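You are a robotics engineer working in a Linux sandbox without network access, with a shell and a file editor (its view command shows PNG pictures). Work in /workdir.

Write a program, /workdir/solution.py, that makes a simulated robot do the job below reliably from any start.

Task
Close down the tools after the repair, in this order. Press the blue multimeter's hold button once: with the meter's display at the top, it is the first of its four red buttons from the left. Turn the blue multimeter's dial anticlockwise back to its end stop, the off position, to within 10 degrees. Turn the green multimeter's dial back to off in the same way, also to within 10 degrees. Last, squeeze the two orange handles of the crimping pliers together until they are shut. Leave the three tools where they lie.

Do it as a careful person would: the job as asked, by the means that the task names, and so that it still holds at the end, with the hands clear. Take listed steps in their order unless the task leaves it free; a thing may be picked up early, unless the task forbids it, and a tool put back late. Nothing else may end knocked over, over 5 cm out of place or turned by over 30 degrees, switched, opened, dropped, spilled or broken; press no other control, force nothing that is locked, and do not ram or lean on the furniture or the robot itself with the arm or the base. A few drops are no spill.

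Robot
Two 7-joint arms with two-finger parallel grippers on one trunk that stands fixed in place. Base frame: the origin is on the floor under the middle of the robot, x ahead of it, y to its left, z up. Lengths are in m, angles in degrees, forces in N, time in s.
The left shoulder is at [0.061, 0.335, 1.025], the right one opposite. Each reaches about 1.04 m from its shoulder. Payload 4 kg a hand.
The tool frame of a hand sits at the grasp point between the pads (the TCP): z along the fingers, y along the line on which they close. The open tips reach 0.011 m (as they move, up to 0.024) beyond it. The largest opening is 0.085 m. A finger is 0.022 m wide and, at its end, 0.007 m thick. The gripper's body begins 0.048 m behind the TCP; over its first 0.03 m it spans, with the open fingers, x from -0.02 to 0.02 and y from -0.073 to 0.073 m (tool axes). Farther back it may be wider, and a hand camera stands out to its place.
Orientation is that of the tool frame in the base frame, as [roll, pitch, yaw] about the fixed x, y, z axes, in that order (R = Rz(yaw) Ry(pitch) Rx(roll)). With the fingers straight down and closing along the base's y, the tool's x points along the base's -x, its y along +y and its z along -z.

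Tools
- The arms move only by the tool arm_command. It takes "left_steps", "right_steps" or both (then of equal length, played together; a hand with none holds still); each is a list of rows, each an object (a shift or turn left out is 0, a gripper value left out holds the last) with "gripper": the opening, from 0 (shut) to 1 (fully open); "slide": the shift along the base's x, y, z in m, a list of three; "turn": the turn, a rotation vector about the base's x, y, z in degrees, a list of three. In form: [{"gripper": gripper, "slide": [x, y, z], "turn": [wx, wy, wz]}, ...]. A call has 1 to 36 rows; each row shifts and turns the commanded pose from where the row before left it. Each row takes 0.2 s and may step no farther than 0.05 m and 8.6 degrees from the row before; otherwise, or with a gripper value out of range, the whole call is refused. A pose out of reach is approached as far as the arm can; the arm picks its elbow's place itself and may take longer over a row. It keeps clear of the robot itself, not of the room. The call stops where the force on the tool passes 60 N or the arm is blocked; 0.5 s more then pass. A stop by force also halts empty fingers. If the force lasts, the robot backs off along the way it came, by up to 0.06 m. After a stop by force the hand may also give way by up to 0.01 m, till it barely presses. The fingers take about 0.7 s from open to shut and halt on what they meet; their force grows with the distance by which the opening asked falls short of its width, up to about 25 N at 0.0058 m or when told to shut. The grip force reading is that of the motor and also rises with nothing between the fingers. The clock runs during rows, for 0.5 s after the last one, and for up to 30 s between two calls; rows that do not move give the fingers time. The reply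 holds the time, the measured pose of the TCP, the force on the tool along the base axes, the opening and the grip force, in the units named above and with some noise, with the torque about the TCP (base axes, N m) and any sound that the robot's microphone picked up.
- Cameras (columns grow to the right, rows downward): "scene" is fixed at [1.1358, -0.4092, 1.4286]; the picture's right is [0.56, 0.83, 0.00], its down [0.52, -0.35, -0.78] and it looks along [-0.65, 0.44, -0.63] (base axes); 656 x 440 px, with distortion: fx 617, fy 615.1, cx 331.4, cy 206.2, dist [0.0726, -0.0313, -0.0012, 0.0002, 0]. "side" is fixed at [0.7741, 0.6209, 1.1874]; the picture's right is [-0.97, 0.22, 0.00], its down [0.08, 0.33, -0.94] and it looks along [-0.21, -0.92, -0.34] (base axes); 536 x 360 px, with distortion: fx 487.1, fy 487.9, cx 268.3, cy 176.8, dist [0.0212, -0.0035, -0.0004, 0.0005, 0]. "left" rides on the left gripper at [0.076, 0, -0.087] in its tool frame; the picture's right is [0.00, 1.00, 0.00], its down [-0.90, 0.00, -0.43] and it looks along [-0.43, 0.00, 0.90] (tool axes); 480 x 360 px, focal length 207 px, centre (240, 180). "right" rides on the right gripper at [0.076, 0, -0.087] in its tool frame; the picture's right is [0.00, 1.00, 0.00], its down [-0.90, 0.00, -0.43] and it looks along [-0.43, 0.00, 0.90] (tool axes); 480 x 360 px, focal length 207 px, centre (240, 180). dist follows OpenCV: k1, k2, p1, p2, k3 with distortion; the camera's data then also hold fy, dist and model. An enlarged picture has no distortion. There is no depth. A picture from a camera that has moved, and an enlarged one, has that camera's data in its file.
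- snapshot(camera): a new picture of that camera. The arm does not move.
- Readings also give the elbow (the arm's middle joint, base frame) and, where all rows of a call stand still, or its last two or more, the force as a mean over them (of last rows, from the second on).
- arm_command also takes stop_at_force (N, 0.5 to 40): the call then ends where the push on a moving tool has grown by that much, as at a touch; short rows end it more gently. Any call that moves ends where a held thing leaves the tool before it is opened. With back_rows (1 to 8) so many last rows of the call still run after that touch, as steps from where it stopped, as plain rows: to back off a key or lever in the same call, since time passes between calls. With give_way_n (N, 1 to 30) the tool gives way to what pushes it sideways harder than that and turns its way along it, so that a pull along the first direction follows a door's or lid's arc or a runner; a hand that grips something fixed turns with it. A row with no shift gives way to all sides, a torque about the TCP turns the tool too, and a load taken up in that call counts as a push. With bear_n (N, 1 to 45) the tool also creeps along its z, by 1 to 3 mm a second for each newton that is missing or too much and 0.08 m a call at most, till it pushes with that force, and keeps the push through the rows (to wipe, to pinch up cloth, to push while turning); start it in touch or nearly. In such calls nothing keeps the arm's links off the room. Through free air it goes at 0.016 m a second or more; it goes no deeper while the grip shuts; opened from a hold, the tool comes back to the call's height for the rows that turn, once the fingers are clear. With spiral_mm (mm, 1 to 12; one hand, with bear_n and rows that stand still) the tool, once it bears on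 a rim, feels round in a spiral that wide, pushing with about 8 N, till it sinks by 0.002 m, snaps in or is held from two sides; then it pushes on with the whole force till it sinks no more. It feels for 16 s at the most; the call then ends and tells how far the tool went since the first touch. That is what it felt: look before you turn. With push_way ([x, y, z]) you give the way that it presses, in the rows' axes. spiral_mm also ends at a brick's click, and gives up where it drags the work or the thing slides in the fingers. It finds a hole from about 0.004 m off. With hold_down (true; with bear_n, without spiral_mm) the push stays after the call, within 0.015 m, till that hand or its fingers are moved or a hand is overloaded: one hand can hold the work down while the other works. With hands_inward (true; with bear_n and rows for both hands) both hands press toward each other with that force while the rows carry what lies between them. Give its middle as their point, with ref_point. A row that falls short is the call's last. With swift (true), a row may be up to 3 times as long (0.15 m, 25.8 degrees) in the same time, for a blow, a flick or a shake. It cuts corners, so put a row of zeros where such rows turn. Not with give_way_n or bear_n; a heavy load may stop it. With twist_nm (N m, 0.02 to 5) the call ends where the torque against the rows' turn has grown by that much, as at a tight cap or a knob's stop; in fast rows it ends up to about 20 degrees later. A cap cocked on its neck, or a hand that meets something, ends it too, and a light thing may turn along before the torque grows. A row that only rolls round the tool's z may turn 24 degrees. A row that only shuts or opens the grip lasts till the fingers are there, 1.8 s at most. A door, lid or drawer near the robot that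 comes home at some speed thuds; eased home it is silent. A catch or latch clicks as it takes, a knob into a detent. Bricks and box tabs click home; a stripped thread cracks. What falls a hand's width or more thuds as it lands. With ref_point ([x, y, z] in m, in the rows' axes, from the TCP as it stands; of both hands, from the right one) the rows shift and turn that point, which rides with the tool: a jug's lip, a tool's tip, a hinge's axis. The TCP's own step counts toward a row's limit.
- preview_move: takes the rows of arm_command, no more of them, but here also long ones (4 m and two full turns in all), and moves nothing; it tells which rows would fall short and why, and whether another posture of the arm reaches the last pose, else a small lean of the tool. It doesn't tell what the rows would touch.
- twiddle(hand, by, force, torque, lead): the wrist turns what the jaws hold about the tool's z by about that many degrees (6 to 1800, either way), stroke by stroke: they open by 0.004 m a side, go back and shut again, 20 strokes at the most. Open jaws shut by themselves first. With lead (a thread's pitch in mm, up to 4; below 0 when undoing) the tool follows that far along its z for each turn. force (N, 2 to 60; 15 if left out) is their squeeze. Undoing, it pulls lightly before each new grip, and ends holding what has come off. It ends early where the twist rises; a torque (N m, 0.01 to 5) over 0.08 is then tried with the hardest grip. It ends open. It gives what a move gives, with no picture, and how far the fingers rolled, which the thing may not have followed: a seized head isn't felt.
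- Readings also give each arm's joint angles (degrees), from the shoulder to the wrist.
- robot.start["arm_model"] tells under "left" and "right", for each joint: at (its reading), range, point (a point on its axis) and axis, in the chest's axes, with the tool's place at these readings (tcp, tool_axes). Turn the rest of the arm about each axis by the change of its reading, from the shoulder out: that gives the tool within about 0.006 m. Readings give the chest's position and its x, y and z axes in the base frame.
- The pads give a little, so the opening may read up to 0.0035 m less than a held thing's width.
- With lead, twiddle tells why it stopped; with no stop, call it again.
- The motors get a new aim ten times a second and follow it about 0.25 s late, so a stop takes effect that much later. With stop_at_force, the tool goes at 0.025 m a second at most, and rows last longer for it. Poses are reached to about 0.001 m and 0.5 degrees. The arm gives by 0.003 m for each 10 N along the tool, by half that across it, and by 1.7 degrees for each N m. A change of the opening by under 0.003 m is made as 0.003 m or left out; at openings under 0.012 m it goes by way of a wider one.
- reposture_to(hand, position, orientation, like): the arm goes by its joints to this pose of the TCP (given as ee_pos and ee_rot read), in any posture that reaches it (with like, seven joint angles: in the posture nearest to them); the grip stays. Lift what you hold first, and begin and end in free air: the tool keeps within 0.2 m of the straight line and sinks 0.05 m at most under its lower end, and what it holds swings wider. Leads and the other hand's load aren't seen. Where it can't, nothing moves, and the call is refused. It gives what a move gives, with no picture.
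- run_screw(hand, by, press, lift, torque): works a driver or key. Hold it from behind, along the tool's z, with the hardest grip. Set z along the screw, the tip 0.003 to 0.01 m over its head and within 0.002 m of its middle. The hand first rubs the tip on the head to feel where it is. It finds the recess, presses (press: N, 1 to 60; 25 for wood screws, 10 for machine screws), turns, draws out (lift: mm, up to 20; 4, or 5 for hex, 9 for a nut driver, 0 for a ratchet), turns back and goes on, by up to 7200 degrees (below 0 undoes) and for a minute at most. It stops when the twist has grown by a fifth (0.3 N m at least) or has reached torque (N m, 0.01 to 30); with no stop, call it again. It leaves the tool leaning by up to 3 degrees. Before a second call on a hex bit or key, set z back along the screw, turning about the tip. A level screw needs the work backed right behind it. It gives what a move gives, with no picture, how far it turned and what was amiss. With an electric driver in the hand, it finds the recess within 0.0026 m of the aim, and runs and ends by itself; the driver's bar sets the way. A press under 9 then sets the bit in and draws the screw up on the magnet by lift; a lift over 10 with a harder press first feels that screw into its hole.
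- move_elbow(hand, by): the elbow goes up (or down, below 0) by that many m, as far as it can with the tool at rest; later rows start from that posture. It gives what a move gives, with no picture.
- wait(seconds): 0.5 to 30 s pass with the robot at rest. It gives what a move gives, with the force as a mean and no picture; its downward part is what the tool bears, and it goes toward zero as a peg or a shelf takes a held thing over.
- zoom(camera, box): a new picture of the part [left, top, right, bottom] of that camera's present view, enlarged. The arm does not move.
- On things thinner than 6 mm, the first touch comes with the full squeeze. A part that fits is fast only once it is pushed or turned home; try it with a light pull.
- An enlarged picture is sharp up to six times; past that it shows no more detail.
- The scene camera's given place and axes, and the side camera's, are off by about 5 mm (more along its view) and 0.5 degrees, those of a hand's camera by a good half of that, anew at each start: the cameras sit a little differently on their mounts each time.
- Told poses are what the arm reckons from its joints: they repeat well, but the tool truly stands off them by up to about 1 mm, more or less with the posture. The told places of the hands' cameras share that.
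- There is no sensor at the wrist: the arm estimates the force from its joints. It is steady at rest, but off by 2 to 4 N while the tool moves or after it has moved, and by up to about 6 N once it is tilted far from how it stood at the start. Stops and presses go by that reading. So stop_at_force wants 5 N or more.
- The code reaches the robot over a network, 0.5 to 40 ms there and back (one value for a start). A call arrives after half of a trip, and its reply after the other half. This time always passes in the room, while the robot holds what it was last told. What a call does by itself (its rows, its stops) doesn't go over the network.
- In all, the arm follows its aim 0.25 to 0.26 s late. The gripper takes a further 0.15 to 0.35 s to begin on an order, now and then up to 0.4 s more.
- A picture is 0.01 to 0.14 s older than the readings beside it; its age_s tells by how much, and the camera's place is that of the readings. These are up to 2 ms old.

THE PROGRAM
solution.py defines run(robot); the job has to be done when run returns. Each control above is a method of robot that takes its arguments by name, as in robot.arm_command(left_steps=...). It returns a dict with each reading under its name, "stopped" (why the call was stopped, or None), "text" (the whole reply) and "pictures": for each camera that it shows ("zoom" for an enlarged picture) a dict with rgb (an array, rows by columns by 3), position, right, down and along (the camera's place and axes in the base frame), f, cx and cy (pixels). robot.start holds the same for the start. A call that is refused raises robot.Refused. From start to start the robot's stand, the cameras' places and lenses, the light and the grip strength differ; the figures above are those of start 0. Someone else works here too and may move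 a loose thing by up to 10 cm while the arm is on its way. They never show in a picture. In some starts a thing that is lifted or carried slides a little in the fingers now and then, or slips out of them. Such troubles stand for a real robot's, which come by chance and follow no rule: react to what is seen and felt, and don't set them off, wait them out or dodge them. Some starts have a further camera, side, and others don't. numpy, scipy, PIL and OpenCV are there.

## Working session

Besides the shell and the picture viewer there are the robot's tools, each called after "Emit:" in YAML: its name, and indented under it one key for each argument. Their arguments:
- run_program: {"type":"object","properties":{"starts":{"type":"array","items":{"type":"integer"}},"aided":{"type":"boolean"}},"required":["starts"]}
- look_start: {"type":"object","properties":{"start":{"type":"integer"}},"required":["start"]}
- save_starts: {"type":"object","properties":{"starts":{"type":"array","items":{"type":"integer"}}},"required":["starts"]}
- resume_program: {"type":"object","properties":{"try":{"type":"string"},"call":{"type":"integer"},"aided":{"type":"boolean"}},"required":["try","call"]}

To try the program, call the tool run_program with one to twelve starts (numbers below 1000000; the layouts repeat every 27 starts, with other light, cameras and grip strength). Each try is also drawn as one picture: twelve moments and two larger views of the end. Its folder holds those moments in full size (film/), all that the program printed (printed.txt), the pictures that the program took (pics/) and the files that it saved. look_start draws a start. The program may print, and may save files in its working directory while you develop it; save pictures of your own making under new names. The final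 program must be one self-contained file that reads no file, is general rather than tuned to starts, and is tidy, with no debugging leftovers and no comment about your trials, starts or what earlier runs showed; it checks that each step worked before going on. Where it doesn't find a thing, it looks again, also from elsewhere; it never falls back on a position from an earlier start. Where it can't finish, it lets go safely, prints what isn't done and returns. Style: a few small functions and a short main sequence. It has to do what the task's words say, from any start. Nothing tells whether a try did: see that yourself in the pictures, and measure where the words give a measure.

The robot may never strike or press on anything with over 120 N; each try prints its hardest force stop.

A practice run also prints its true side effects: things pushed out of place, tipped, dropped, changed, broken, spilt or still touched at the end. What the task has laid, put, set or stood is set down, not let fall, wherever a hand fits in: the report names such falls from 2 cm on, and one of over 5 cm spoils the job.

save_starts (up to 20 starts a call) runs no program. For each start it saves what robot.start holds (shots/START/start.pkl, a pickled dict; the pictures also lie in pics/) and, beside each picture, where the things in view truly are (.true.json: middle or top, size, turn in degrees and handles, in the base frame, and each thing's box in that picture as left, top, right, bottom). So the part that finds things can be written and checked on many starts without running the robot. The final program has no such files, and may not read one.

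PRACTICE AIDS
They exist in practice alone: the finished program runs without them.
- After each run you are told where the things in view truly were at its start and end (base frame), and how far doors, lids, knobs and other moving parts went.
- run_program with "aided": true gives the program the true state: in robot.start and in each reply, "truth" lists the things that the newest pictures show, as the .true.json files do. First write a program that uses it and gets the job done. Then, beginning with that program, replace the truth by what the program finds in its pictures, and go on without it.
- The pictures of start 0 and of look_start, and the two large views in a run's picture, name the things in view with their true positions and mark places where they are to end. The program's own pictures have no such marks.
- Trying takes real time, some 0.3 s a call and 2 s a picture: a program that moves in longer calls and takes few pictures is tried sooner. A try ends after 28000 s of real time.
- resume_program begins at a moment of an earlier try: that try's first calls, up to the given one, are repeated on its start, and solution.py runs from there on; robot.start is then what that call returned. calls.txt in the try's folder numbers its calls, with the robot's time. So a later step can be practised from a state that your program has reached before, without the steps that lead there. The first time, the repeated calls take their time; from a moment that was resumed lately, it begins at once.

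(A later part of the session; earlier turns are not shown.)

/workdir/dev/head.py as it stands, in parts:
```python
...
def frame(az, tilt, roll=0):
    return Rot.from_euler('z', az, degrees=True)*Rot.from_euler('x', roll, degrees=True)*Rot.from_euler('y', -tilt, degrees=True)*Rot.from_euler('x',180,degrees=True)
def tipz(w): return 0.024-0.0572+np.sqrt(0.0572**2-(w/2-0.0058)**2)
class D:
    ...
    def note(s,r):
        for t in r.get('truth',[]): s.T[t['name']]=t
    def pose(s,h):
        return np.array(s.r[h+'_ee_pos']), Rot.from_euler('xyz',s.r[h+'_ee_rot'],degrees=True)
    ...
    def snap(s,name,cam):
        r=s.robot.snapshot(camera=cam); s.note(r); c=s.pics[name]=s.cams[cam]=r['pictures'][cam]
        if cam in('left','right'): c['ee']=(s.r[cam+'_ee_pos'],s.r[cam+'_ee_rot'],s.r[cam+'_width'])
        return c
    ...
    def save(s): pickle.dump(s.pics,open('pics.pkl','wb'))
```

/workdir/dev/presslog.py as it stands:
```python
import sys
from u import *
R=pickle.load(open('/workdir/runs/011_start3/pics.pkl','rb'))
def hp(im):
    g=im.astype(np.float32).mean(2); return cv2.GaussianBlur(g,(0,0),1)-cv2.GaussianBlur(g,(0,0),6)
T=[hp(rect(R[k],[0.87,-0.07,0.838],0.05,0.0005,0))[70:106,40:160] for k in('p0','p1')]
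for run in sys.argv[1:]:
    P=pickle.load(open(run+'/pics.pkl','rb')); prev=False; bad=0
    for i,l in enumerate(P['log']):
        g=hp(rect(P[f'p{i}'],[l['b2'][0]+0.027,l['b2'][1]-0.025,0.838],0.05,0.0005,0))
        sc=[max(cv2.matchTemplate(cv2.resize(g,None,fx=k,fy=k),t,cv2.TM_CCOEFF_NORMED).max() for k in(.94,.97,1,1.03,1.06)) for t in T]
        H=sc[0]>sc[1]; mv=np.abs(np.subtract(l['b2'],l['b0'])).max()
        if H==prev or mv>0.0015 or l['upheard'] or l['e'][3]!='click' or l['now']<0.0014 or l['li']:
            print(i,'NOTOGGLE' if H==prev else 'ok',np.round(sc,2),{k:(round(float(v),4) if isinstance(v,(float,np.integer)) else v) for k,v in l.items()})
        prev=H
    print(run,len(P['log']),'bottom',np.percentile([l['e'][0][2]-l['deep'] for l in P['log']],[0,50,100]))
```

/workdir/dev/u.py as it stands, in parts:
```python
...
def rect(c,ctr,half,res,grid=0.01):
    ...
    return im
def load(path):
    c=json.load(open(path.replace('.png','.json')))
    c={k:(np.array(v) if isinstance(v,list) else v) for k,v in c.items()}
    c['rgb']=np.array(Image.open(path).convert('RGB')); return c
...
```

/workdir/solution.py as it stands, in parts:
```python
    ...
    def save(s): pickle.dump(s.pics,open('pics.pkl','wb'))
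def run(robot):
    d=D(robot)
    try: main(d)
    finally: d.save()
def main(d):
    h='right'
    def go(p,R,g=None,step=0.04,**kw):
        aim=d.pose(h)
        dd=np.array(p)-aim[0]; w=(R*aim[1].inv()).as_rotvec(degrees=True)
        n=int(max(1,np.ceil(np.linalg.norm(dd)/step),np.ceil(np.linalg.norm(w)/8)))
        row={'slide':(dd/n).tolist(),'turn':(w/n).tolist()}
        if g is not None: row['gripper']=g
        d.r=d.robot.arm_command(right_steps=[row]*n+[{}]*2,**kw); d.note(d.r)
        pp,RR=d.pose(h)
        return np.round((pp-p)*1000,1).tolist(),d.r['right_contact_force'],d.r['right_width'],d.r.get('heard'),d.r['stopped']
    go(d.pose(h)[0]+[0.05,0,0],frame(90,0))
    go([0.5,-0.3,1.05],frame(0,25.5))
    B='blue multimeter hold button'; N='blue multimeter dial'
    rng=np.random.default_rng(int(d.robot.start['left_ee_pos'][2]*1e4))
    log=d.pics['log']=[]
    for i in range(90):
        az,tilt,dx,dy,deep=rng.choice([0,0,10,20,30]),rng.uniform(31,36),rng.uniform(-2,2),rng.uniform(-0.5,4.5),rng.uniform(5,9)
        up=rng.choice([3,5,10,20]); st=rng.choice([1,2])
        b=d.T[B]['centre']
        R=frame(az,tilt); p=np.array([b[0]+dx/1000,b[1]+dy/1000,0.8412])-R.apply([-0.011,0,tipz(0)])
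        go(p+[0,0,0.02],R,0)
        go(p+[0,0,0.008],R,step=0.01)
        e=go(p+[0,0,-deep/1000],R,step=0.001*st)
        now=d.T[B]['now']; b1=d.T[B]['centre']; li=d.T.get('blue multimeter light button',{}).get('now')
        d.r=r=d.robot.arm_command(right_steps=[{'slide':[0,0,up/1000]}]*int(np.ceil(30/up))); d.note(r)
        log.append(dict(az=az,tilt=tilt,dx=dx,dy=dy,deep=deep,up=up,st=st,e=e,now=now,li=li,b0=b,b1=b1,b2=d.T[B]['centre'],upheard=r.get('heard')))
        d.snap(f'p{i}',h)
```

Emit:
run_program:
  starts: [0,2]
  aided: true

```text
start 0: the program ran to its end; ended at 700 s after 452 calls; force stops 0; side effects: none; picture: runs/013_start0/film.png
truly, at the start (base frame, m): blue multimeter hold button middle [0.843, -0.045, 0.84], slid to -0.0 (shut 0.0, open 0.002); blue multimeter dial middle [0.8, -0.07, 0.843], turned to 90.0 degrees (shut 0.0, open 180.0); green multimeter dial middle [0.82, 0.11, 0.843], turned to 135.0 degrees (shut 0.0, open 180.0); crimping pliers handle middle [0.726, -0.238, 0.808], turned to 24.0 degrees (shut 0.0, open 28.0); black bench probe middle [0.715, 0.039, 0.83], turned -138.0 degrees; black lead plug middle [0.751, 0.11, 0.842], turned -90.0 degrees; red lead plug middle [0.751, 0.088, 0.842], turned -90.0 degrees; crimping pliers middle [0.783, -0.252, 0.808], turned -90.0 degrees; red bench probe middle [0.775, 0.051, 0.806], turned 175.0 degrees; black bench lead middle [0.806, 0.155, 0.831]
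truly, at the end (base frame, m): blue multimeter hold button middle [0.844, -0.046, 0.84], slid to -0.0 (shut 0.0, open 0.002); blue multimeter dial middle [0.801, -0.071, 0.843], turned to 90.0 degrees (shut 0.0, open 180.0); green multimeter dial middle [0.82, 0.11, 0.843], turned to 135.0 degrees (shut 0.0, open 180.0); crimping pliers handle middle [0.726, -0.238, 0.808], turned to 24.0 degrees (shut 0.0, open 28.0); blue multimeter light button middle [0.844, -0.062, 0.84], slid to -0.0 (shut 0.0, open 0.002); blue multimeter max button middle [0.844, -0.079, 0.84], slid to -0.0 (shut 0.0, open 0.002); blue multimeter rel button middle [0.844, -0.096, 0.84], slid to -0.0 (shut 0.0, open 0.002); blue multimeter middle [0.818, -0.071, 0.819], turned -90.0 degrees; red bench lead middle [0.862, 0.03, 0.81]; green multimeter rel button middle [0.863, 0.085, 0.84], slid to -0.0 (shut 0.0, open 0.002); red bench probe middle [0.775, 0.05, 0.806], turned 175.0 degrees; green multimeter max button middle [0.863, 0.101, 0.84], slid to -0.0 (shut 0.0, open 0.002); black bench probe middle [0.715, 0.039, 0.83], turned -138.0 degrees; red lead plug middle [0.751, 0.088, 0.842], turned -90.0 degrees; blown fuse middle [0.918, -0.163, 0.802], turned -30.0 degrees; green multimeter middle [0.837, 0.11, 0.819], turned -90.0 degrees
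truly, parts that move: blue multimeter hold button slides from 0 (shut) to 2 (open) mm: -0 at the start, -0 to 1.5 on the way, -0 at the end; blue multimeter dial turns from 0 (shut) to 180 (open) degrees: 90 at the start, 90 to 90 on the way, 90 at the end; green multimeter dial turns from 0 (shut) to 180 (open) degrees: 135 at the start, 135 to 135 on the way, 135 at the end; crimping pliers handle turns from 0 (shut) to 28 (open) degrees: 24 at the start, 24 to 24 on the way, 24 at the end; blue multimeter rel button slides from 0 (shut) to 2 (open) mm: -0 at the start, -0 to -0 on the way, -0 at the end; blue multimeter max button slides from 0 (shut) to 2 (open) mm: -0 at the start, -0 to -0 on the way, -0 at the end; blue multimeter light button slides from 0 (shut) to 2 (open) mm: -0 at the start, -0 to -0 on the way, -0 at the end; green multimeter rel button slides from 0 (shut) to 2 (open) mm: -0 at the start, -0 to -0 on the way, -0 at the end

start 2: the program ran to its end; ended at 678 s after 452 calls; force stops 0; side effects: none; picture: runs/013_start2/film.png
truly, at the start (base frame, m): blue multimeter hold button middle [0.843, 0.005, 0.84], slid to -0.0 (shut 0.0, open 0.002); blue multimeter dial middle [0.8, -0.02, 0.843], turned to 90.0 degrees (shut 0.0, open 180.0); green multimeter dial middle [0.82, 0.16, 0.843], turned to 135.0 degrees (shut 0.0, open 180.0); crimping pliers handle middle [0.726, -0.188, 0.808], turned to 24.0 degrees (shut 0.0, open 28.0); black bench probe middle [0.715, 0.089, 0.83], turned -138.0 degrees; red lead plug middle [0.751, 0.138, 0.842], turned -90.0 degrees; black lead plug middle [0.751, 0.16, 0.842], turned -90.0 degrees; red bench probe middle [0.775, 0.101, 0.806], turned 175.0 degrees
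truly, at the end (base frame, m): blue multimeter hold button middle [0.843, -0.027, 0.84], slid to -0.0 (shut 0.0, open 0.002); blue multimeter dial middle [0.798, -0.048, 0.843], turned to 90.0 degrees (shut 0.0, open 180.0); green multimeter dial middle [0.82, 0.16, 0.843], turned to 135.0 degrees (shut 0.0, open 180.0); crimping pliers handle middle [0.726, -0.188, 0.808], turned to 24.0 degrees (shut 0.0, open 28.0); blue multimeter light button middle [0.841, -0.044, 0.84], slid to -0.0 (shut 0.0, open 0.002); blue multimeter max button middle [0.84, -0.061, 0.84], slid to -0.0 (shut 0.0, open 0.002); blue multimeter rel button middle [0.838, -0.077, 0.84], slid to -0.0 (shut 0.0, open 0.002); blue multimeter middle [0.814, -0.05, 0.819], turned -95.0 degrees; red bench lead middle [0.862, 0.08, 0.81]; blown fuse middle [0.918, -0.113, 0.802], turned -30.0 degrees; red bench probe middle [0.775, 0.1, 0.806], turned 176.0 degrees; green multimeter rel button middle [0.863, 0.135, 0.84], slid to -0.0 (shut 0.0, open 0.002); black bench probe middle [0.715, 0.089, 0.83], turned -138.0 degrees; green multimeter max button middle [0.863, 0.151, 0.84], slid to -0.0 (shut 0.0, open 0.002); red lead plug middle [0.751, 0.138, 0.842], turned -90.0 degrees; crimping pliers middle [0.783, -0.202, 0.808], turned -90.0 degrees
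truly, parts that move: blue multimeter hold button slides from 0 (shut) to 2 (open) mm: -0 at the start, -0 to 1.5 on the way, -0 at the end; blue multimeter dial turns from 0 (shut) to 180 (open) degrees: 90 at the start, 90 to 90 on the way, 90 at the end; green multimeter dial turns from 0 (shut) to 180 (open) degrees: 135 at the start, 135 to 135 on the way, 135 at the end; crimping pliers handle turns from 0 (shut) to 28 (open) degrees: 24 at the start, 24 to 24 on the way, 24 at the end; blue multimeter light button slides from 0 (shut) to 2 (open) mm: -0 at the start, -0 to -0 on the way, -0 at the end; blue multimeter max button slides from 0 (shut) to 2 (open) mm: -0 at the start, -0 to -0 on the way, -0 at the end; blue multimeter rel button slides from 0 (shut) to 2 (open) mm: -0 at the start, -0 to -0 on the way, -0 at the end; green multimeter rel button slides from 0 (shut) to 2 (open) mm: -0 at the start, -0 to -0 on the way, -0 at the end
```

```bash
cd /workdir && python3 dev/presslog.py runs/013* runs/014*
```

```text
6 NOTOGGLE [0.27 0.96] {'az': 0.0, 'tilt': 32.0733, 'dx': -0.2465, 'dy': -0.1728, 'deep': 6.4109, 'up': 20.0, 'st': 1.0, 'e': ([0.4, 0.2, 3.1], [-1.4, -1.7, 3.8], 0.0, 'click', None), 'now': 0.0015, 'li': -0.0, 'b0': [0.843, -0.045, 0.84], 'b1': [0.843, -0.045, 0.838], 'b2': [0.843, -0.045, 0.84], 'upheard': None}
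11 NOTOGGLE [0.29 0.95] {'az': 0.0, 'tilt': 32.6945, 'dx': -1.0023, 'dy': 2.4051, 'deep': 7.6704, 'up': 3.0, 'st': 1.0, 'e': ([0.3, -0.0, 3.9], [-4.3, -0.7, 7.3], 0.0, 'click', None), 'now': 0.0015, 'li': -0.0, 'b0': [0.843, -0.045, 0.84], 'b1': [0.843, -0.045, 0.838], 'b2': [0.843, -0.045, 0.84], 'upheard': None}
35 NOTOGGLE [0.96 0.31] {'az': 0.0, 'tilt': 35.1451, 'dx': -0.6141, 'dy': 1.4407, 'deep': 5.9502, 'up': 3.0, 'st': 2.0, 'e': ([0.8, -0.1, 2.2], [-2.0, 1.2, 5.0], 0.0, 'click', None), 'now': 0.0015, 'li': -0.0, 'b0': [0.843, -0.046, 0.84], 'b1': [0.843, -0.046, 0.838], 'b2': [0.843, -0.046, 0.84], 'upheard': None}
55 NOTOGGLE [0.28 0.96] {'az': 30.0, 'tilt': 33.0275, 'dx': -1.0227, 'dy': 1.7873, 'deep': 8.768, 'up': 20.0, 'st': 2.0, 'e': ([0.2, -0.4, 5.0], [-3.9, -0.7, 8.0], 0.0, 'click', None), 'now': 0.0015, 'li': -0.0, 'b0': [0.843, -0.046, 0.84], 'b1': [0.843, -0.046, 0.838], 'b2': [0.843, -0.046, 0.84], 'upheard': None}
79 NOTOGGLE [0.95 0.31] {'az': 0.0, 'tilt': 34.0331, 'dx': -0.2702, 'dy': 3.6125, 'deep': 8.0499, 'up': 3.0, 'st': 1.0, 'e': ([1.0, 0.1, 4.2], [-1.8, -0.4, 7.3], 0.0, 'click', None), 'now': 0.0015, 'li': -0.0, 'b0': [0.844, -0.046, 0.84], 'b1': [0.844, -0.046, 0.838], 'b2': [0.844, -0.046, 0.84], 'upheard': None}
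runs/013_start0 90 bottom [-4.01136573 -3.68103481 -3.31092233]
3 ok [0.26 0.97] {'az': 30.0, 'tilt': 33.407, 'dx': 1.6803, 'dy': 2.9466, 'deep': 6.6243, 'up': 3.0, 'st': 2.0, 'e': ([0.5, 0.4, 5.0], [-0.3, 0.3, 5.2], 0.0, 'click', None), 'now': 0.0015, 'li': -0.0, 'b0': [0.843, 0.005, 0.84], 'b1': [0.843, 0.005, 0.838], 'b2': [0.843, 0.005, 0.84], 'upheard': 'click'}
17 NOTOGGLE [0.95 0.31] {'az': 0.0, 'tilt': 32.6136, 'dx': 0.9382, 'dy': 2.0167, 'deep': 6.8568, 'up': 3.0, 'st': 2.0, 'e': ([0.5, 0.3, 5.2], [-1.1, 0.5, 5.9], 0.0, 'click', None), 'now': 0.0015, 'li': -0.0, 'b0': [0.843, 0.005, 0.84], 'b1': [0.843, 0.005, 0.838], 'b2': [0.843, 0.005, 0.84], 'upheard': None}
20 NOTOGGLE [0.94 0.34] {'az': 30.0, 'tilt': 31.2555, 'dx': -0.3441, 'dy': 0.0187, 'deep': 6.027, 'up': 20.0, 'st': 2.0, 'e': ([0.4, 0.9, 4.4], [-1.9, 0.6, 5.6], 0.0, 'click, click', None), 'now': 0.0015, 'li': -0.0, 'b0': [0.843, 0.005, 0.84], 'b1': [0.843, 0.005, 0.838], 'b2': [0.843, 0.005, 0.84], 'upheard': None}
22 NOTOGGLE [0.26 0.96] {'az': 0.0, 'tilt': 34.92, 'dx': -0.0719, 'dy': -0.4375, 'deep': 6.4013, 'up': 20.0, 'st': 1.0, 'e': ([-0.4, -0.3, 4.9], [-1.9, 0.1, 5.1], 0.0, 'click, click', None), 'now': 0.0015, 'li': -0.0, 'b0': [0.843, 0.005, 0.84], 'b1': [0.843, 0.005, 0.838], 'b2': [0.843, 0.005, 0.84], 'upheard': None}
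23 ok [0.92 0.34] {'az': 0.0, 'tilt': 31.3192, 'dx': 0.3395, 'dy': 3.2694, 'deep': 7.2984, 'up': 10.0, 'st': 2.0, 'e': ([-0.2, -0.1, 5.6], [-0.8, 2.8, 5.2], 0.0, 'click', None), 'now': 0.0015, 'li': -0.0, 'b0': [0.843, 0.005, 0.84], 'b1': [0.843, 0.005, 0.838], 'b2': [0.843, -0.002, 0.84], 'upheard': 'click'}
44 ok [0.24 0.91] {'az': 0.0, 'tilt': 31.6567, 'dx': 1.8539, 'dy': 4.1415, 'deep': 7.8149, 'up': 10.0, 'st': 2.0, 'e': ([-0.1, -0.1, 6.0], [-0.8, -0.2, 4.0], 0.0, 'click', None), 'now': 0.0015, 'li': -0.0, 'b0': [0.844, -0.002, 0.84], 'b1': [0.844, -0.002, 0.838], 'b2': [0.844, -0.009, 0.84], 'upheard': 'click'}
57 NOTOGGLE [0.26 0.92] {'az': 0.0, 'tilt': 31.0883, 'dx': -0.1737, 'dy': 3.032, 'deep': 8.0026, 'up': 20.0, 'st': 1.0, 'e': ([0.5, 0.3, 6.3], [-0.5, 0.8, 4.4], 0.0, 'click', None), 'now': 0.0015, 'li': -0.0, 'b0': [0.844, -0.009, 0.84], 'b1': [0.844, -0.009, 0.838], 'b2': [0.844, -0.009, 0.84], 'upheard': None}
58 ok [0.9  0.31] {'az': 0.0, 'tilt': 34.2025, 'dx': 0.8119, 'dy': 1.7102, 'deep': 8.9149, 'up': 5.0, 'st': 2.0, 'e': ([-0.2, -0.2, 7.1], [-1.5, -0.3, 5.7], 0.0, 'click', None), 'now': 0.0015, 'li': -0.0, 'b0': [0.844, -0.009, 0.84], 'b1': [0.844, -0.009, 0.838], 'b2': [0.844, -0.009, 0.84], 'upheard': 'click'}
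59 ok [0.23 0.94] {'az': 20.0, 'tilt': 34.7091, 'dx': -1.3011, 'dy': 2.6557, 'deep': 6.6918, 'up': 5.0, 'st': 2.0, 'e': ([0.4, -0.0, 4.8], [-2.1, 1.2, 4.0], 0.0, 'click', None), 'now': 0.0015, 'li': -0.0, 'b0': [0.844, -0.009, 0.84], 'b1': [0.844, -0.009, 0.838], 'b2': [0.844, -0.009, 0.84], 'upheard': 'click'}
64 NOTOGGLE [0.25 0.92] {'az': 10.0, 'tilt': 33.1937, 'dx': 1.0309, 'dy': 1.8573, 'deep': 7.4999, 'up': 5.0, 'st': 1.0, 'e': ([0.2, 0.1, 5.5], [-2.0, -0.7, 5.3], 0.0, 'click', None), 'now': 0.0015, 'li': -0.0, 'b0': [0.844, -0.009, 0.84], 'b1': [0.845, -0.009, 0.838], 'b2': [0.844, -0.009, 0.84], 'upheard': None}
69 NOTOGGLE [0.24 0.94] {'az': 20.0, 'tilt': 34.1707, 'dx': 0.4135, 'dy': 3.098, 'deep': 8.1237, 'up': 3.0, 'st': 2.0, 'e': ([0.2, 0.6, 6.2], [-0.3, 0.1, 4.6], 0.0, 'click', None), 'now': 0.0015, 'li': -0.0, 'b0': [0.845, -0.009, 0.84], 'b1': [0.845, -0.009, 0.838], 'b2': [0.845, -0.01, 0.84], 'upheard': None}
71 ok [0.27 0.93] {'az': 0.0, 'tilt': 31.7647, 'dx': -0.9718, 'dy': -0.3701, 'deep': 8.7086, 'up': 10.0, 'st': 2.0, 'e': ([0.7, 0.4, 6.9], [0.0, 0.7, 4.7], 0.0, 'click, click', None), 'now': 0.0015, 'li': -0.0, 'b0': [0.845, -0.01, 0.84], 'b1': [0.845, -0.01, 0.838], 'b2': [0.845, -0.01, 0.84], 'upheard': None}
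75 ok [0.25 0.81] {'az': 0.0, 'tilt': 35.5504, 'dx': 0.5618, 'dy': 4.3178, 'deep': 5.7937, 'up': 20.0, 'st': 2.0, 'e': ([0.2, 0.2, 4.1], [-1.7, 0.1, 2.7], 0.0, 'click', None), 'now': 0.0015, 'li': -0.0, 'b0': [0.845, -0.01, 0.84], 'b1': [0.845, -0.01, 0.838], 'b2': [0.845, -0.02, 0.84], 'upheard': 'click'}
89 ok [0.26 0.77] {'az': 0.0, 'tilt': 35.6633, 'dx': 0.8462, 'dy': 3.5649, 'deep': 8.7522, 'up': 10.0, 'st': 1.0, 'e': ([0.4, 0.0, 7.1], [-3.2, -1.0, 6.6], 0.0, 'click', None), 'now': 0.0015, 'li': -0.0, 'b0': [0.844, -0.021, 0.84], 'b1': [0.845, -0.021, 0.838], 'b2': [0.843, -0.027, 0.84], 'upheard': 'click, click'}
runs/013_start2 90 bottom [-2.15135645 -1.75737964 -1.48847411]Traceback (most recent call last):
  File "/workdir/dev/presslog.py", line 8, in <module>
    P=pickle.load(open(run+'/pics.pkl','rb')); prev=False; bad=0
                  ~~~~^^^^^^^^^^^^^^^^^^^^^^
FileNotFoundError: [Errno 2] No such file or directory: 'runs/014*/pics.pkl'
```

```bash
cd /workdir && df -h . | tail -1; rm -rf runs/013*/pics runs/013*/pics.pkl; cat dev/head.py > dev/press_head.py; python3 - <<'E'
s=open('dev/u.py').read()
open('dev/press_head.py','a').write(s[:s.index('def load')]+'''
def run(robot):
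    d=D(robot)
    try: main(d)
    finally: d.pics={'log':d.pics['log']}; d.save()
def main(d):
    h='right'
    def cmd(rows,**kw):
        d.r=d.robot.arm_command(right_steps=rows,**kw); d.note(d.r); return d.r.get('heard')
    def go(p,R,g=None,step=0.04,**kw):
        aim=d.pose(h)
        dd=np.array(p)-aim[0]; w=(R*aim[1].inv()).as_rotvec(degrees=True)
        n=int(max(1,np.ceil(np.linalg.norm(dd)/step),np.ceil(np.linalg.norm(w)/8)))
        row={'slide':(dd/n).tolist(),'turn':(w/n).tolist()}
        if g is not None: row['gripper']=g
        return cmd([row]*n+[{}],**kw)
    def crop():
        b=d.T[B]['centre']
        return rect(d.snap('x',h),[b[0]+0.027,b[1]-0.025,0.838],0.05,0.0005,0)
    go(d.pose(h)[0]+[0.05,0,0],frame(90,0))
    go([0.5,-0.3,1.05],frame(0,25.5))
    B='blue multimeter hold button'; N='blue multimeter dial'
    rng=np.random.default_rng(int(d.robot.start['left_ee_pos'][2]*1e4))
    log=d.pics['log']=[]
    for i in range(COUNT):
        name=list(V)[(i//4)%len(V)]; v=dict(roll=0,st=1.5,deep=7,hold=True,up=10,g=0,az=(10,25),tilt=(31,35),dy=1.5,pt=(-0.011,0)); v.update(V[name])
        az,tilt,dx,dy,deep=rng.uniform(*v['az']),rng.uniform(*v['tilt']),rng.uniform(-1.5,1.5),rng.uniform(-1.5,1.5)+v['dy'],v['deep']+rng.uniform(-.7,.7)
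        b=d.T[B]['centre']
        R=frame(az,tilt,v['roll']); p=np.array([b[0]+dx/1000,b[1]+dy/1000,0.8412])-R.apply([*v['pt'],tipz(0)])
        go(p+[0,0,0.02],R,v['g'])
        go(p+[0,0,0.008],R,step=0.01)
        dz=(p[2]-deep/1000-d.pose(h)[0][2]); n=int(np.ceil(-dz*1000/v['st']))
        down=[{'slide':[0,0,dz/n]}]*n; up=[{'slide':[0,0,v['up']/1000]}]*int(np.ceil(30/v['up']))
        l=dict(name=name,az=az,tilt=tilt,dx=dx,dy=dy,deep=deep,b0=b)
        if v['hold']:
            l['h1']=cmd(down); l['now']=d.T[B]['now']; l['F']=d.r['right_contact_force'][2]; l['z']=1000*(d.pose(h)[0][2]-p[2]); l['mid']=crop()
            l['h2']=cmd(up)
        else: l['h1']=cmd(down+up)
        l['b2']=d.T[B]['centre']; l['end']=crop(); log.append(l)
''')
E
cat dev/press_head.py > solution.py; cat >> solution.py <<'E'
COUNT=336
V={'base':{},'fast':dict(st=8),'fastnohold':dict(st=8,hold=False,deep=10),
'corner':dict(roll=15,pt=(-0.011,0.007),dy=0,az=(0,10)),'cornerfast':dict(roll=15,pt=(-0.011,0.007),dy=0,st=8,az=(0,10)),
'ajar':dict(g=0.04),'shallow':dict(deep=4.5)}
E
cat > dev/presslog.py <<'E'
import sys,collections
from u import *
R=pickle.load(open('/workdir/runs/011_start3/pics.pkl','rb'))
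def hp(im):
    g=im.astype(np.float32).mean(2); return cv2.GaussianBlur(g,(0,0),1)-cv2.GaussianBlur(g,(0,0),6)
T=[hp(rect(R[k],[0.87,-0.07,0.838],0.05,0.0005,0))[70:106,40:160] for k in('p0','p1')]
def isH(im):
    g=hp(im)
    sc=[max(cv2.matchTemplate(cv2.resize(g,None,fx=k,fy=k),t,cv2.TM_CCOEFF_NORMED).max() for k in(.94,.97,1,1.03,1.06)) for t in T]
    if abs(sc[0]-sc[1])<0.15: print('unsure',sc)
    return sc[0]>sc[1]
C=collections.defaultdict(collections.Counter)
for run in sys.argv[1:]:
    P=pickle.load(open(run+'/pics.pkl','rb')); prev=False; bad=[]
    for i,l in enumerate(P['log']):
        c=C[l['name']]; c['n']+=1
        H=isH(l['end']); mv=np.abs(np.subtract(l['b2'],l['b0'])).max()
        if 'mid' in l:
            M=isH(l['mid'])
            if M==prev: c['BAD_down']+=1
            if M!=H: c['BAD_up']+=1
            if l['now']<0.0014: c['partial']+=1
        if H==prev: c['BAD']+=1; bad.append((l['name'],l['h1'],l.get('h2')))
        if mv>0.0015: c['kick']+=1
        if l['h1']!='click': c['h1 '+str(l['h1'])]+=1
        if l.get('h2'): c['h2']+=1
        prev=H
    print(run,len(P['log']),'bad',len(bad),'z',np.median([l['z'] for l in P['log'] if 'z' in l]+[0]).round(1))
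for k,c in C.items(): print(k,dict(c))
E
```

```text
/dev/vda        252G  1.7G   80G   3% /
```

Emit:
run_program:
  starts: [2,3,5]
  aided: true

```text
start 2: the program ran to its end; ended at 1744 s after 1922 calls; force stops 0; side effects: none; picture: runs/014_start2/film.png
truly, at the start (base frame, m): blue multimeter hold button middle [0.843, 0.005, 0.84], slid to -0.0 (shut 0.0, open 0.002); blue multimeter dial middle [0.8, -0.02, 0.843], turned to 90.0 degrees (shut 0.0, open 180.0); green multimeter dial middle [0.82, 0.16, 0.843], turned to 135.0 degrees (shut 0.0, open 180.0); crimping pliers handle middle [0.726, -0.188, 0.808], turned to 24.0 degrees (shut 0.0, open 28.0); black bench probe middle [0.715, 0.089, 0.83], turned -138.0 degrees; red lead plug middle [0.751, 0.138, 0.842], turned -90.0 degrees; black lead plug middle [0.751, 0.16, 0.842], turned -90.0 degrees; red bench probe middle [0.775, 0.101, 0.806], turned 175.0 degrees
truly, at the end (base frame, m): blue multimeter hold button middle [0.844, 0.005, 0.84], slid to -0.0 (shut 0.0, open 0.002); blue multimeter dial middle [0.801, -0.02, 0.843], turned to 90.0 degrees (shut 0.0, open 180.0); green multimeter dial middle [0.82, 0.16, 0.843], turned to 135.0 degrees (shut 0.0, open 180.0); crimping pliers handle middle [0.726, -0.188, 0.808], turned to 24.0 degrees (shut 0.0, open 28.0); blue multimeter light button middle [0.844, -0.012, 0.84], slid to -0.0 (shut 0.0, open 0.002); blue multimeter max button middle [0.844, -0.029, 0.84], slid to -0.0 (shut 0.0, open 0.002); blue multimeter rel button middle [0.844, -0.045, 0.84], slid to -0.0 (shut 0.0, open 0.002); blue multimeter middle [0.818, -0.02, 0.819], turned -90.0 degrees; red bench lead middle [0.863,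 0.08, 0.81]; red bench probe middle [0.775, 0.1, 0.806], turned 176.0 degrees; green multimeter rel button middle [0.863, 0.135, 0.84], slid to -0.0 (shut 0.0, open 0.002); green multimeter max button middle [0.863, 0.151, 0.84], slid to -0.0 (shut 0.0, open 0.002); black bench probe middle [0.715, 0.089, 0.83], turned -138.0 degrees; red lead plug middle [0.751, 0.138, 0.842], turned -90.0 degrees; green multimeter middle [0.837, 0.16, 0.819], turned -90.0 degrees; blown fuse middle [0.918, -0.113, 0.802], turned -30.0 degrees
truly, parts that move: blue multimeter hold button slides from 0 (shut) to 2 (open) mm: -0 at the start, -0 to 1.5 on the way, -0 at the end; blue multimeter dial turns from 0 (shut) to 180 (open) degrees: 90 at the start, 90 to 90 on the way, 90 at the end; green multimeter dial turns from 0 (shut) to 180 (open) degrees: 135 at the start, 135 to 135 on the way, 135 at the end; crimping pliers handle turns from 0 (shut) to 28 (open) degrees: 24 at the start, 24 to 24 on the way, 24 at the end; blue multimeter light button slides from 0 (shut) to 2 (open) mm: -0 at the start, -0 to -0 on the way, -0 at the end; blue multimeter max button slides from 0 (shut) to 2 (open) mm: -0 at the start, -0 to -0 on the way, -0 at the end; blue multimeter rel button slides from 0 (shut) to 2 (open) mm: -0 at the start, -0 to -0 on the way, -0 at the end; green multimeter rel button slides from 0 (shut) to 2 (open) mm: -0 at the start, -0 to -0 on the way, -0 at the end

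start 3: the program ran to its end; ended at 1757 s after 1922 calls; force stops 0; side effects: none; picture: runs/014_start3/film.png
truly, at the start (base frame, m): blue multimeter hold button middle [0.843, -0.045, 0.84], slid to -0.0 (shut 0.0, open 0.002); blue multimeter dial middle [0.8, -0.07, 0.843], turned to 90.0 degrees (shut 0.0, open 180.0); green multimeter dial middle [0.82, 0.11, 0.843], turned to 135.0 degrees (shut 0.0, open 180.0); crimping pliers handle middle [0.726, -0.238, 0.808], turned to 24.0 degrees (shut 0.0, open 28.0); black bench probe middle [0.715, 0.039, 0.83], turned -138.0 degrees; black lead plug middle [0.751, 0.11, 0.842], turned -90.0 degrees; red lead plug middle [0.751, 0.088, 0.842], turned -90.0 degrees; black bench lead middle [0.806, 0.155, 0.831]; red bench probe middle [0.775, 0.051, 0.806], turned 175.0 degrees
truly, at the end (base frame, m): blue multimeter hold button middle [0.847, -0.048, 0.84], slid to -0.0 (shut 0.0, open 0.002); blue multimeter dial middle [0.803, -0.072, 0.843], turned to 90.0 degrees (shut 0.0, open 180.0); green multimeter dial middle [0.82, 0.11, 0.843], turned to 135.0 degrees (shut 0.0, open 180.0); crimping pliers handle middle [0.726, -0.238, 0.808], turned to 24.0 degrees (shut 0.0, open 28.0); blue multimeter light button middle [0.846, -0.064, 0.84], slid to -0.0 (shut 0.0, open 0.002); blue multimeter max button middle [0.846, -0.081, 0.84], slid to -0.0 (shut 0.0, open 0.002); blue multimeter rel button middle [0.846, -0.098, 0.84], slid to -0.0 (shut 0.0, open 0.002); blue multimeter middle [0.82, -0.072, 0.819], turned -91.0 degrees; red bench lead middle [0.863, 0.03, 0.81]; red bench probe middle [0.776, 0.05, 0.806], turned 176.0 degrees; green multimeter rel button middle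 [0.863, 0.085, 0.84], slid to -0.0 (shut 0.0, open 0.002); green multimeter max button middle [0.863, 0.101, 0.84], slid to -0.0 (shut 0.0, open 0.002); black bench probe middle [0.715, 0.039, 0.83], turned -138.0 degrees; blown fuse middle [0.918, -0.163, 0.802], turned -30.0 degrees; red lead plug middle [0.751, 0.088, 0.842], turned -90.0 degrees; green multimeter middle [0.837, 0.11, 0.819], turned -90.0 degrees
truly, parts that move: blue multimeter hold button slides from 0 (shut) to 2 (open) mm: -0 at the start, -0 to 1.5 on the way, -0 at the end; blue multimeter dial turns from 0 (shut) to 180 (open) degrees: 90 at the start, 90 to 90 on the way, 90 at the end; green multimeter dial turns from 0 (shut) to 180 (open) degrees: 135 at the start, 135 to 135 on the way, 135 at the end; crimping pliers handle turns from 0 (shut) to 28 (open) degrees: 24 at the start, 24 to 24 on the way, 24 at the end; blue multimeter light button slides from 0 (shut) to 2 (open) mm: -0 at the start, -0 to -0 on the way, -0 at the end; blue multimeter max button slides from 0 (shut) to 2 (open) mm: -0 at the start, -0 to -0 on the way, -0 at the end; blue multimeter rel button slides from 0 (shut) to 2 (open) mm: -0 at the start, -0 to -0 on the way, -0 at the end; green multimeter rel button slides from 0 (shut) to 2 (open) mm: -0 at the start, -0 to -0 on the way, -0 at the end

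start 5: the program ran to its end; ended at 1753 s after 1922 calls; force stops 0; side effects: none; picture: runs/014_start5/film.png
truly, at the start (base frame, m): blue multimeter hold button middle [0.843, 0.005, 0.84], slid to -0.0 (shut 0.0, open 0.002); blue multimeter dial middle [0.8, -0.02, 0.843], turned to 90.0 degrees (shut 0.0, open 180.0); green multimeter dial middle [0.82, 0.16, 0.843], turned to 135.0 degrees (shut 0.0, open 180.0); crimping pliers handle middle [0.726, -0.188, 0.808], turned to 24.0 degrees (shut 0.0, open 28.0); black bench probe middle [0.715, 0.089, 0.83], turned -138.0 degrees; black lead plug middle [0.751, 0.16, 0.842], turned -90.0 degrees; red lead plug middle [0.751, 0.138, 0.842], turned -90.0 degrees; black bench lead middle [0.806, 0.205, 0.831]; red bench probe middle [0.775, 0.101, 0.806], turned 175.0 degrees; green multimeter middle [0.837, 0.16, 0.819], turned -90.0 degrees; green multimeter hold button middle [0.863, 0.185, 0.84], slid to -0.0 (shut 0.0, open 0.002); green multimeter light button middle [0.863, 0.168, 0.84], slid to -0.0 (shut 0.0, open 0.002); green multimeter max button middle [0.863, 0.151, 0.84], slid to -0.0 (shut 0.0, open 0.002); green multimeter rel button middle [0.863, 0.135, 0.84], slid to -0.0 (shut 0.0, open 0.002); blue multimeter middle [0.817, -0.02, 0.819], turned -90.0 degrees; blue multimeter light button middle [0.843, -0.012, 0.84], slid to -0.0 (shut 0.0, open 0.002)
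truly, at the end (base frame, m): blue multimeter hold button middle [0.861, -0.005, 0.84], slid to -0.0 (shut 0.0, open 0.002); blue multimeter dial middle [0.816, -0.028, 0.843], turned to 90.0 degrees (shut 0.0, open 180.0); green multimeter dial middle [0.82, 0.16, 0.843], turned to 135.0 degrees (shut 0.0, open 180.0); crimping pliers handle middle [0.726, -0.188, 0.808], turned to 24.0 degrees (shut 0.0, open 28.0); blue multimeter light button middle [0.86, -0.022, 0.84], slid to -0.0 (shut 0.0, open 0.002); blue multimeter max button middle [0.859, -0.039, 0.84], slid to -0.0 (shut 0.0, open 0.002); blue multimeter rel button middle [0.858, -0.055, 0.84], slid to -0.0 (shut 0.0, open 0.002); blue multimeter middle [0.833, -0.029, 0.819], turned -94.0 degrees; red bench lead middle [0.862, 0.08, 0.81]; green multimeter rel button middle [0.863, 0.135, 0.84], slid to -0.0 (shut 0.0, open 0.002); red bench probe middle [0.774, 0.101, 0.806], turned 175.0 degrees; blown fuse middle [0.918, -0.113, 0.802], turned -30.0 degrees; green multimeter max button middle [0.863, 0.151, 0.84], slid to -0.0 (shut 0.0, open 0.002); black bench probe middle [0.715, 0.089, 0.83], turned -138.0 degrees; red lead plug middle [0.751, 0.138, 0.842], turned -90.0 degrees; green multimeter light button middle [0.863, 0.168, 0.84], slid to -0.0 (shut 0.0, open 0.002)
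truly, parts that move: blue multimeter hold button slides from 0 (shut) to 2 (open) mm: -0 at the start, -0 to 1.5 on the way, -0 at the end; blue multimeter dial turns from 0 (shut) to 180 (open) degrees: 90 at the start, 90 to 90 on the way, 90 at the end; green multimeter dial turns from 0 (shut) to 180 (open) degrees: 135 at the start, 135 to 135 on the way, 135 at the end; crimping pliers handle turns from 0 (shut) to 28 (open) degrees: 24 at the start, 24 to 24 on the way, 24 at the end; green multimeter hold button slides from 0 (shut) to 2 (open) mm: -0 at the start, -0 to -0 on the way, -0 at the end; green multimeter light button slides from 0 (shut) to 2 (open) mm: -0 at the start, -0 to -0 on the way, -0 at the end; green multimeter max button slides from 0 (shut) to 2 (open) mm: -0 at the start, -0 to -0 on the way, -0 at the end; green multimeter rel button slides from 0 (shut) to 2 (open) mm: -0 at the start, -0 to -0 on the way, -0 at the end
```

```bash
cd /workdir && python3 dev/presslog.py runs/014* | tail -30
```

```text
runs/014_start2 336 bad 41 z -1.8
runs/014_start3 336 bad 49 z -1.5
runs/014_start5 336 bad 38 z -3.1
base {'n': 144, 'BAD_down': 1, 'BAD': 1}
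fast {'n': 144, 'BAD_down': 21, 'BAD': 21, 'h1 click, click': 28, 'h2': 1}
fastnohold {'n': 144, 'h1 click, click': 15, 'BAD': 14, 'h1 click, click, click': 1}
corner {'n': 144}
cornerfast {'n': 144, 'h1 click, click': 2, 'partial': 1}
ajar {'n': 144, 'BAD_up': 24, 'BAD': 90, 'h1 click, click, click, click': 51, 'BAD_down': 82, 'h1 click, click, click': 72, 'h2': 26, 'kick': 5, 'h1 click, click': 2}
shallow {'n': 144, 'BAD_down': 2, 'BAD': 2, 'partial': 12, 'h1 None': 2}
```

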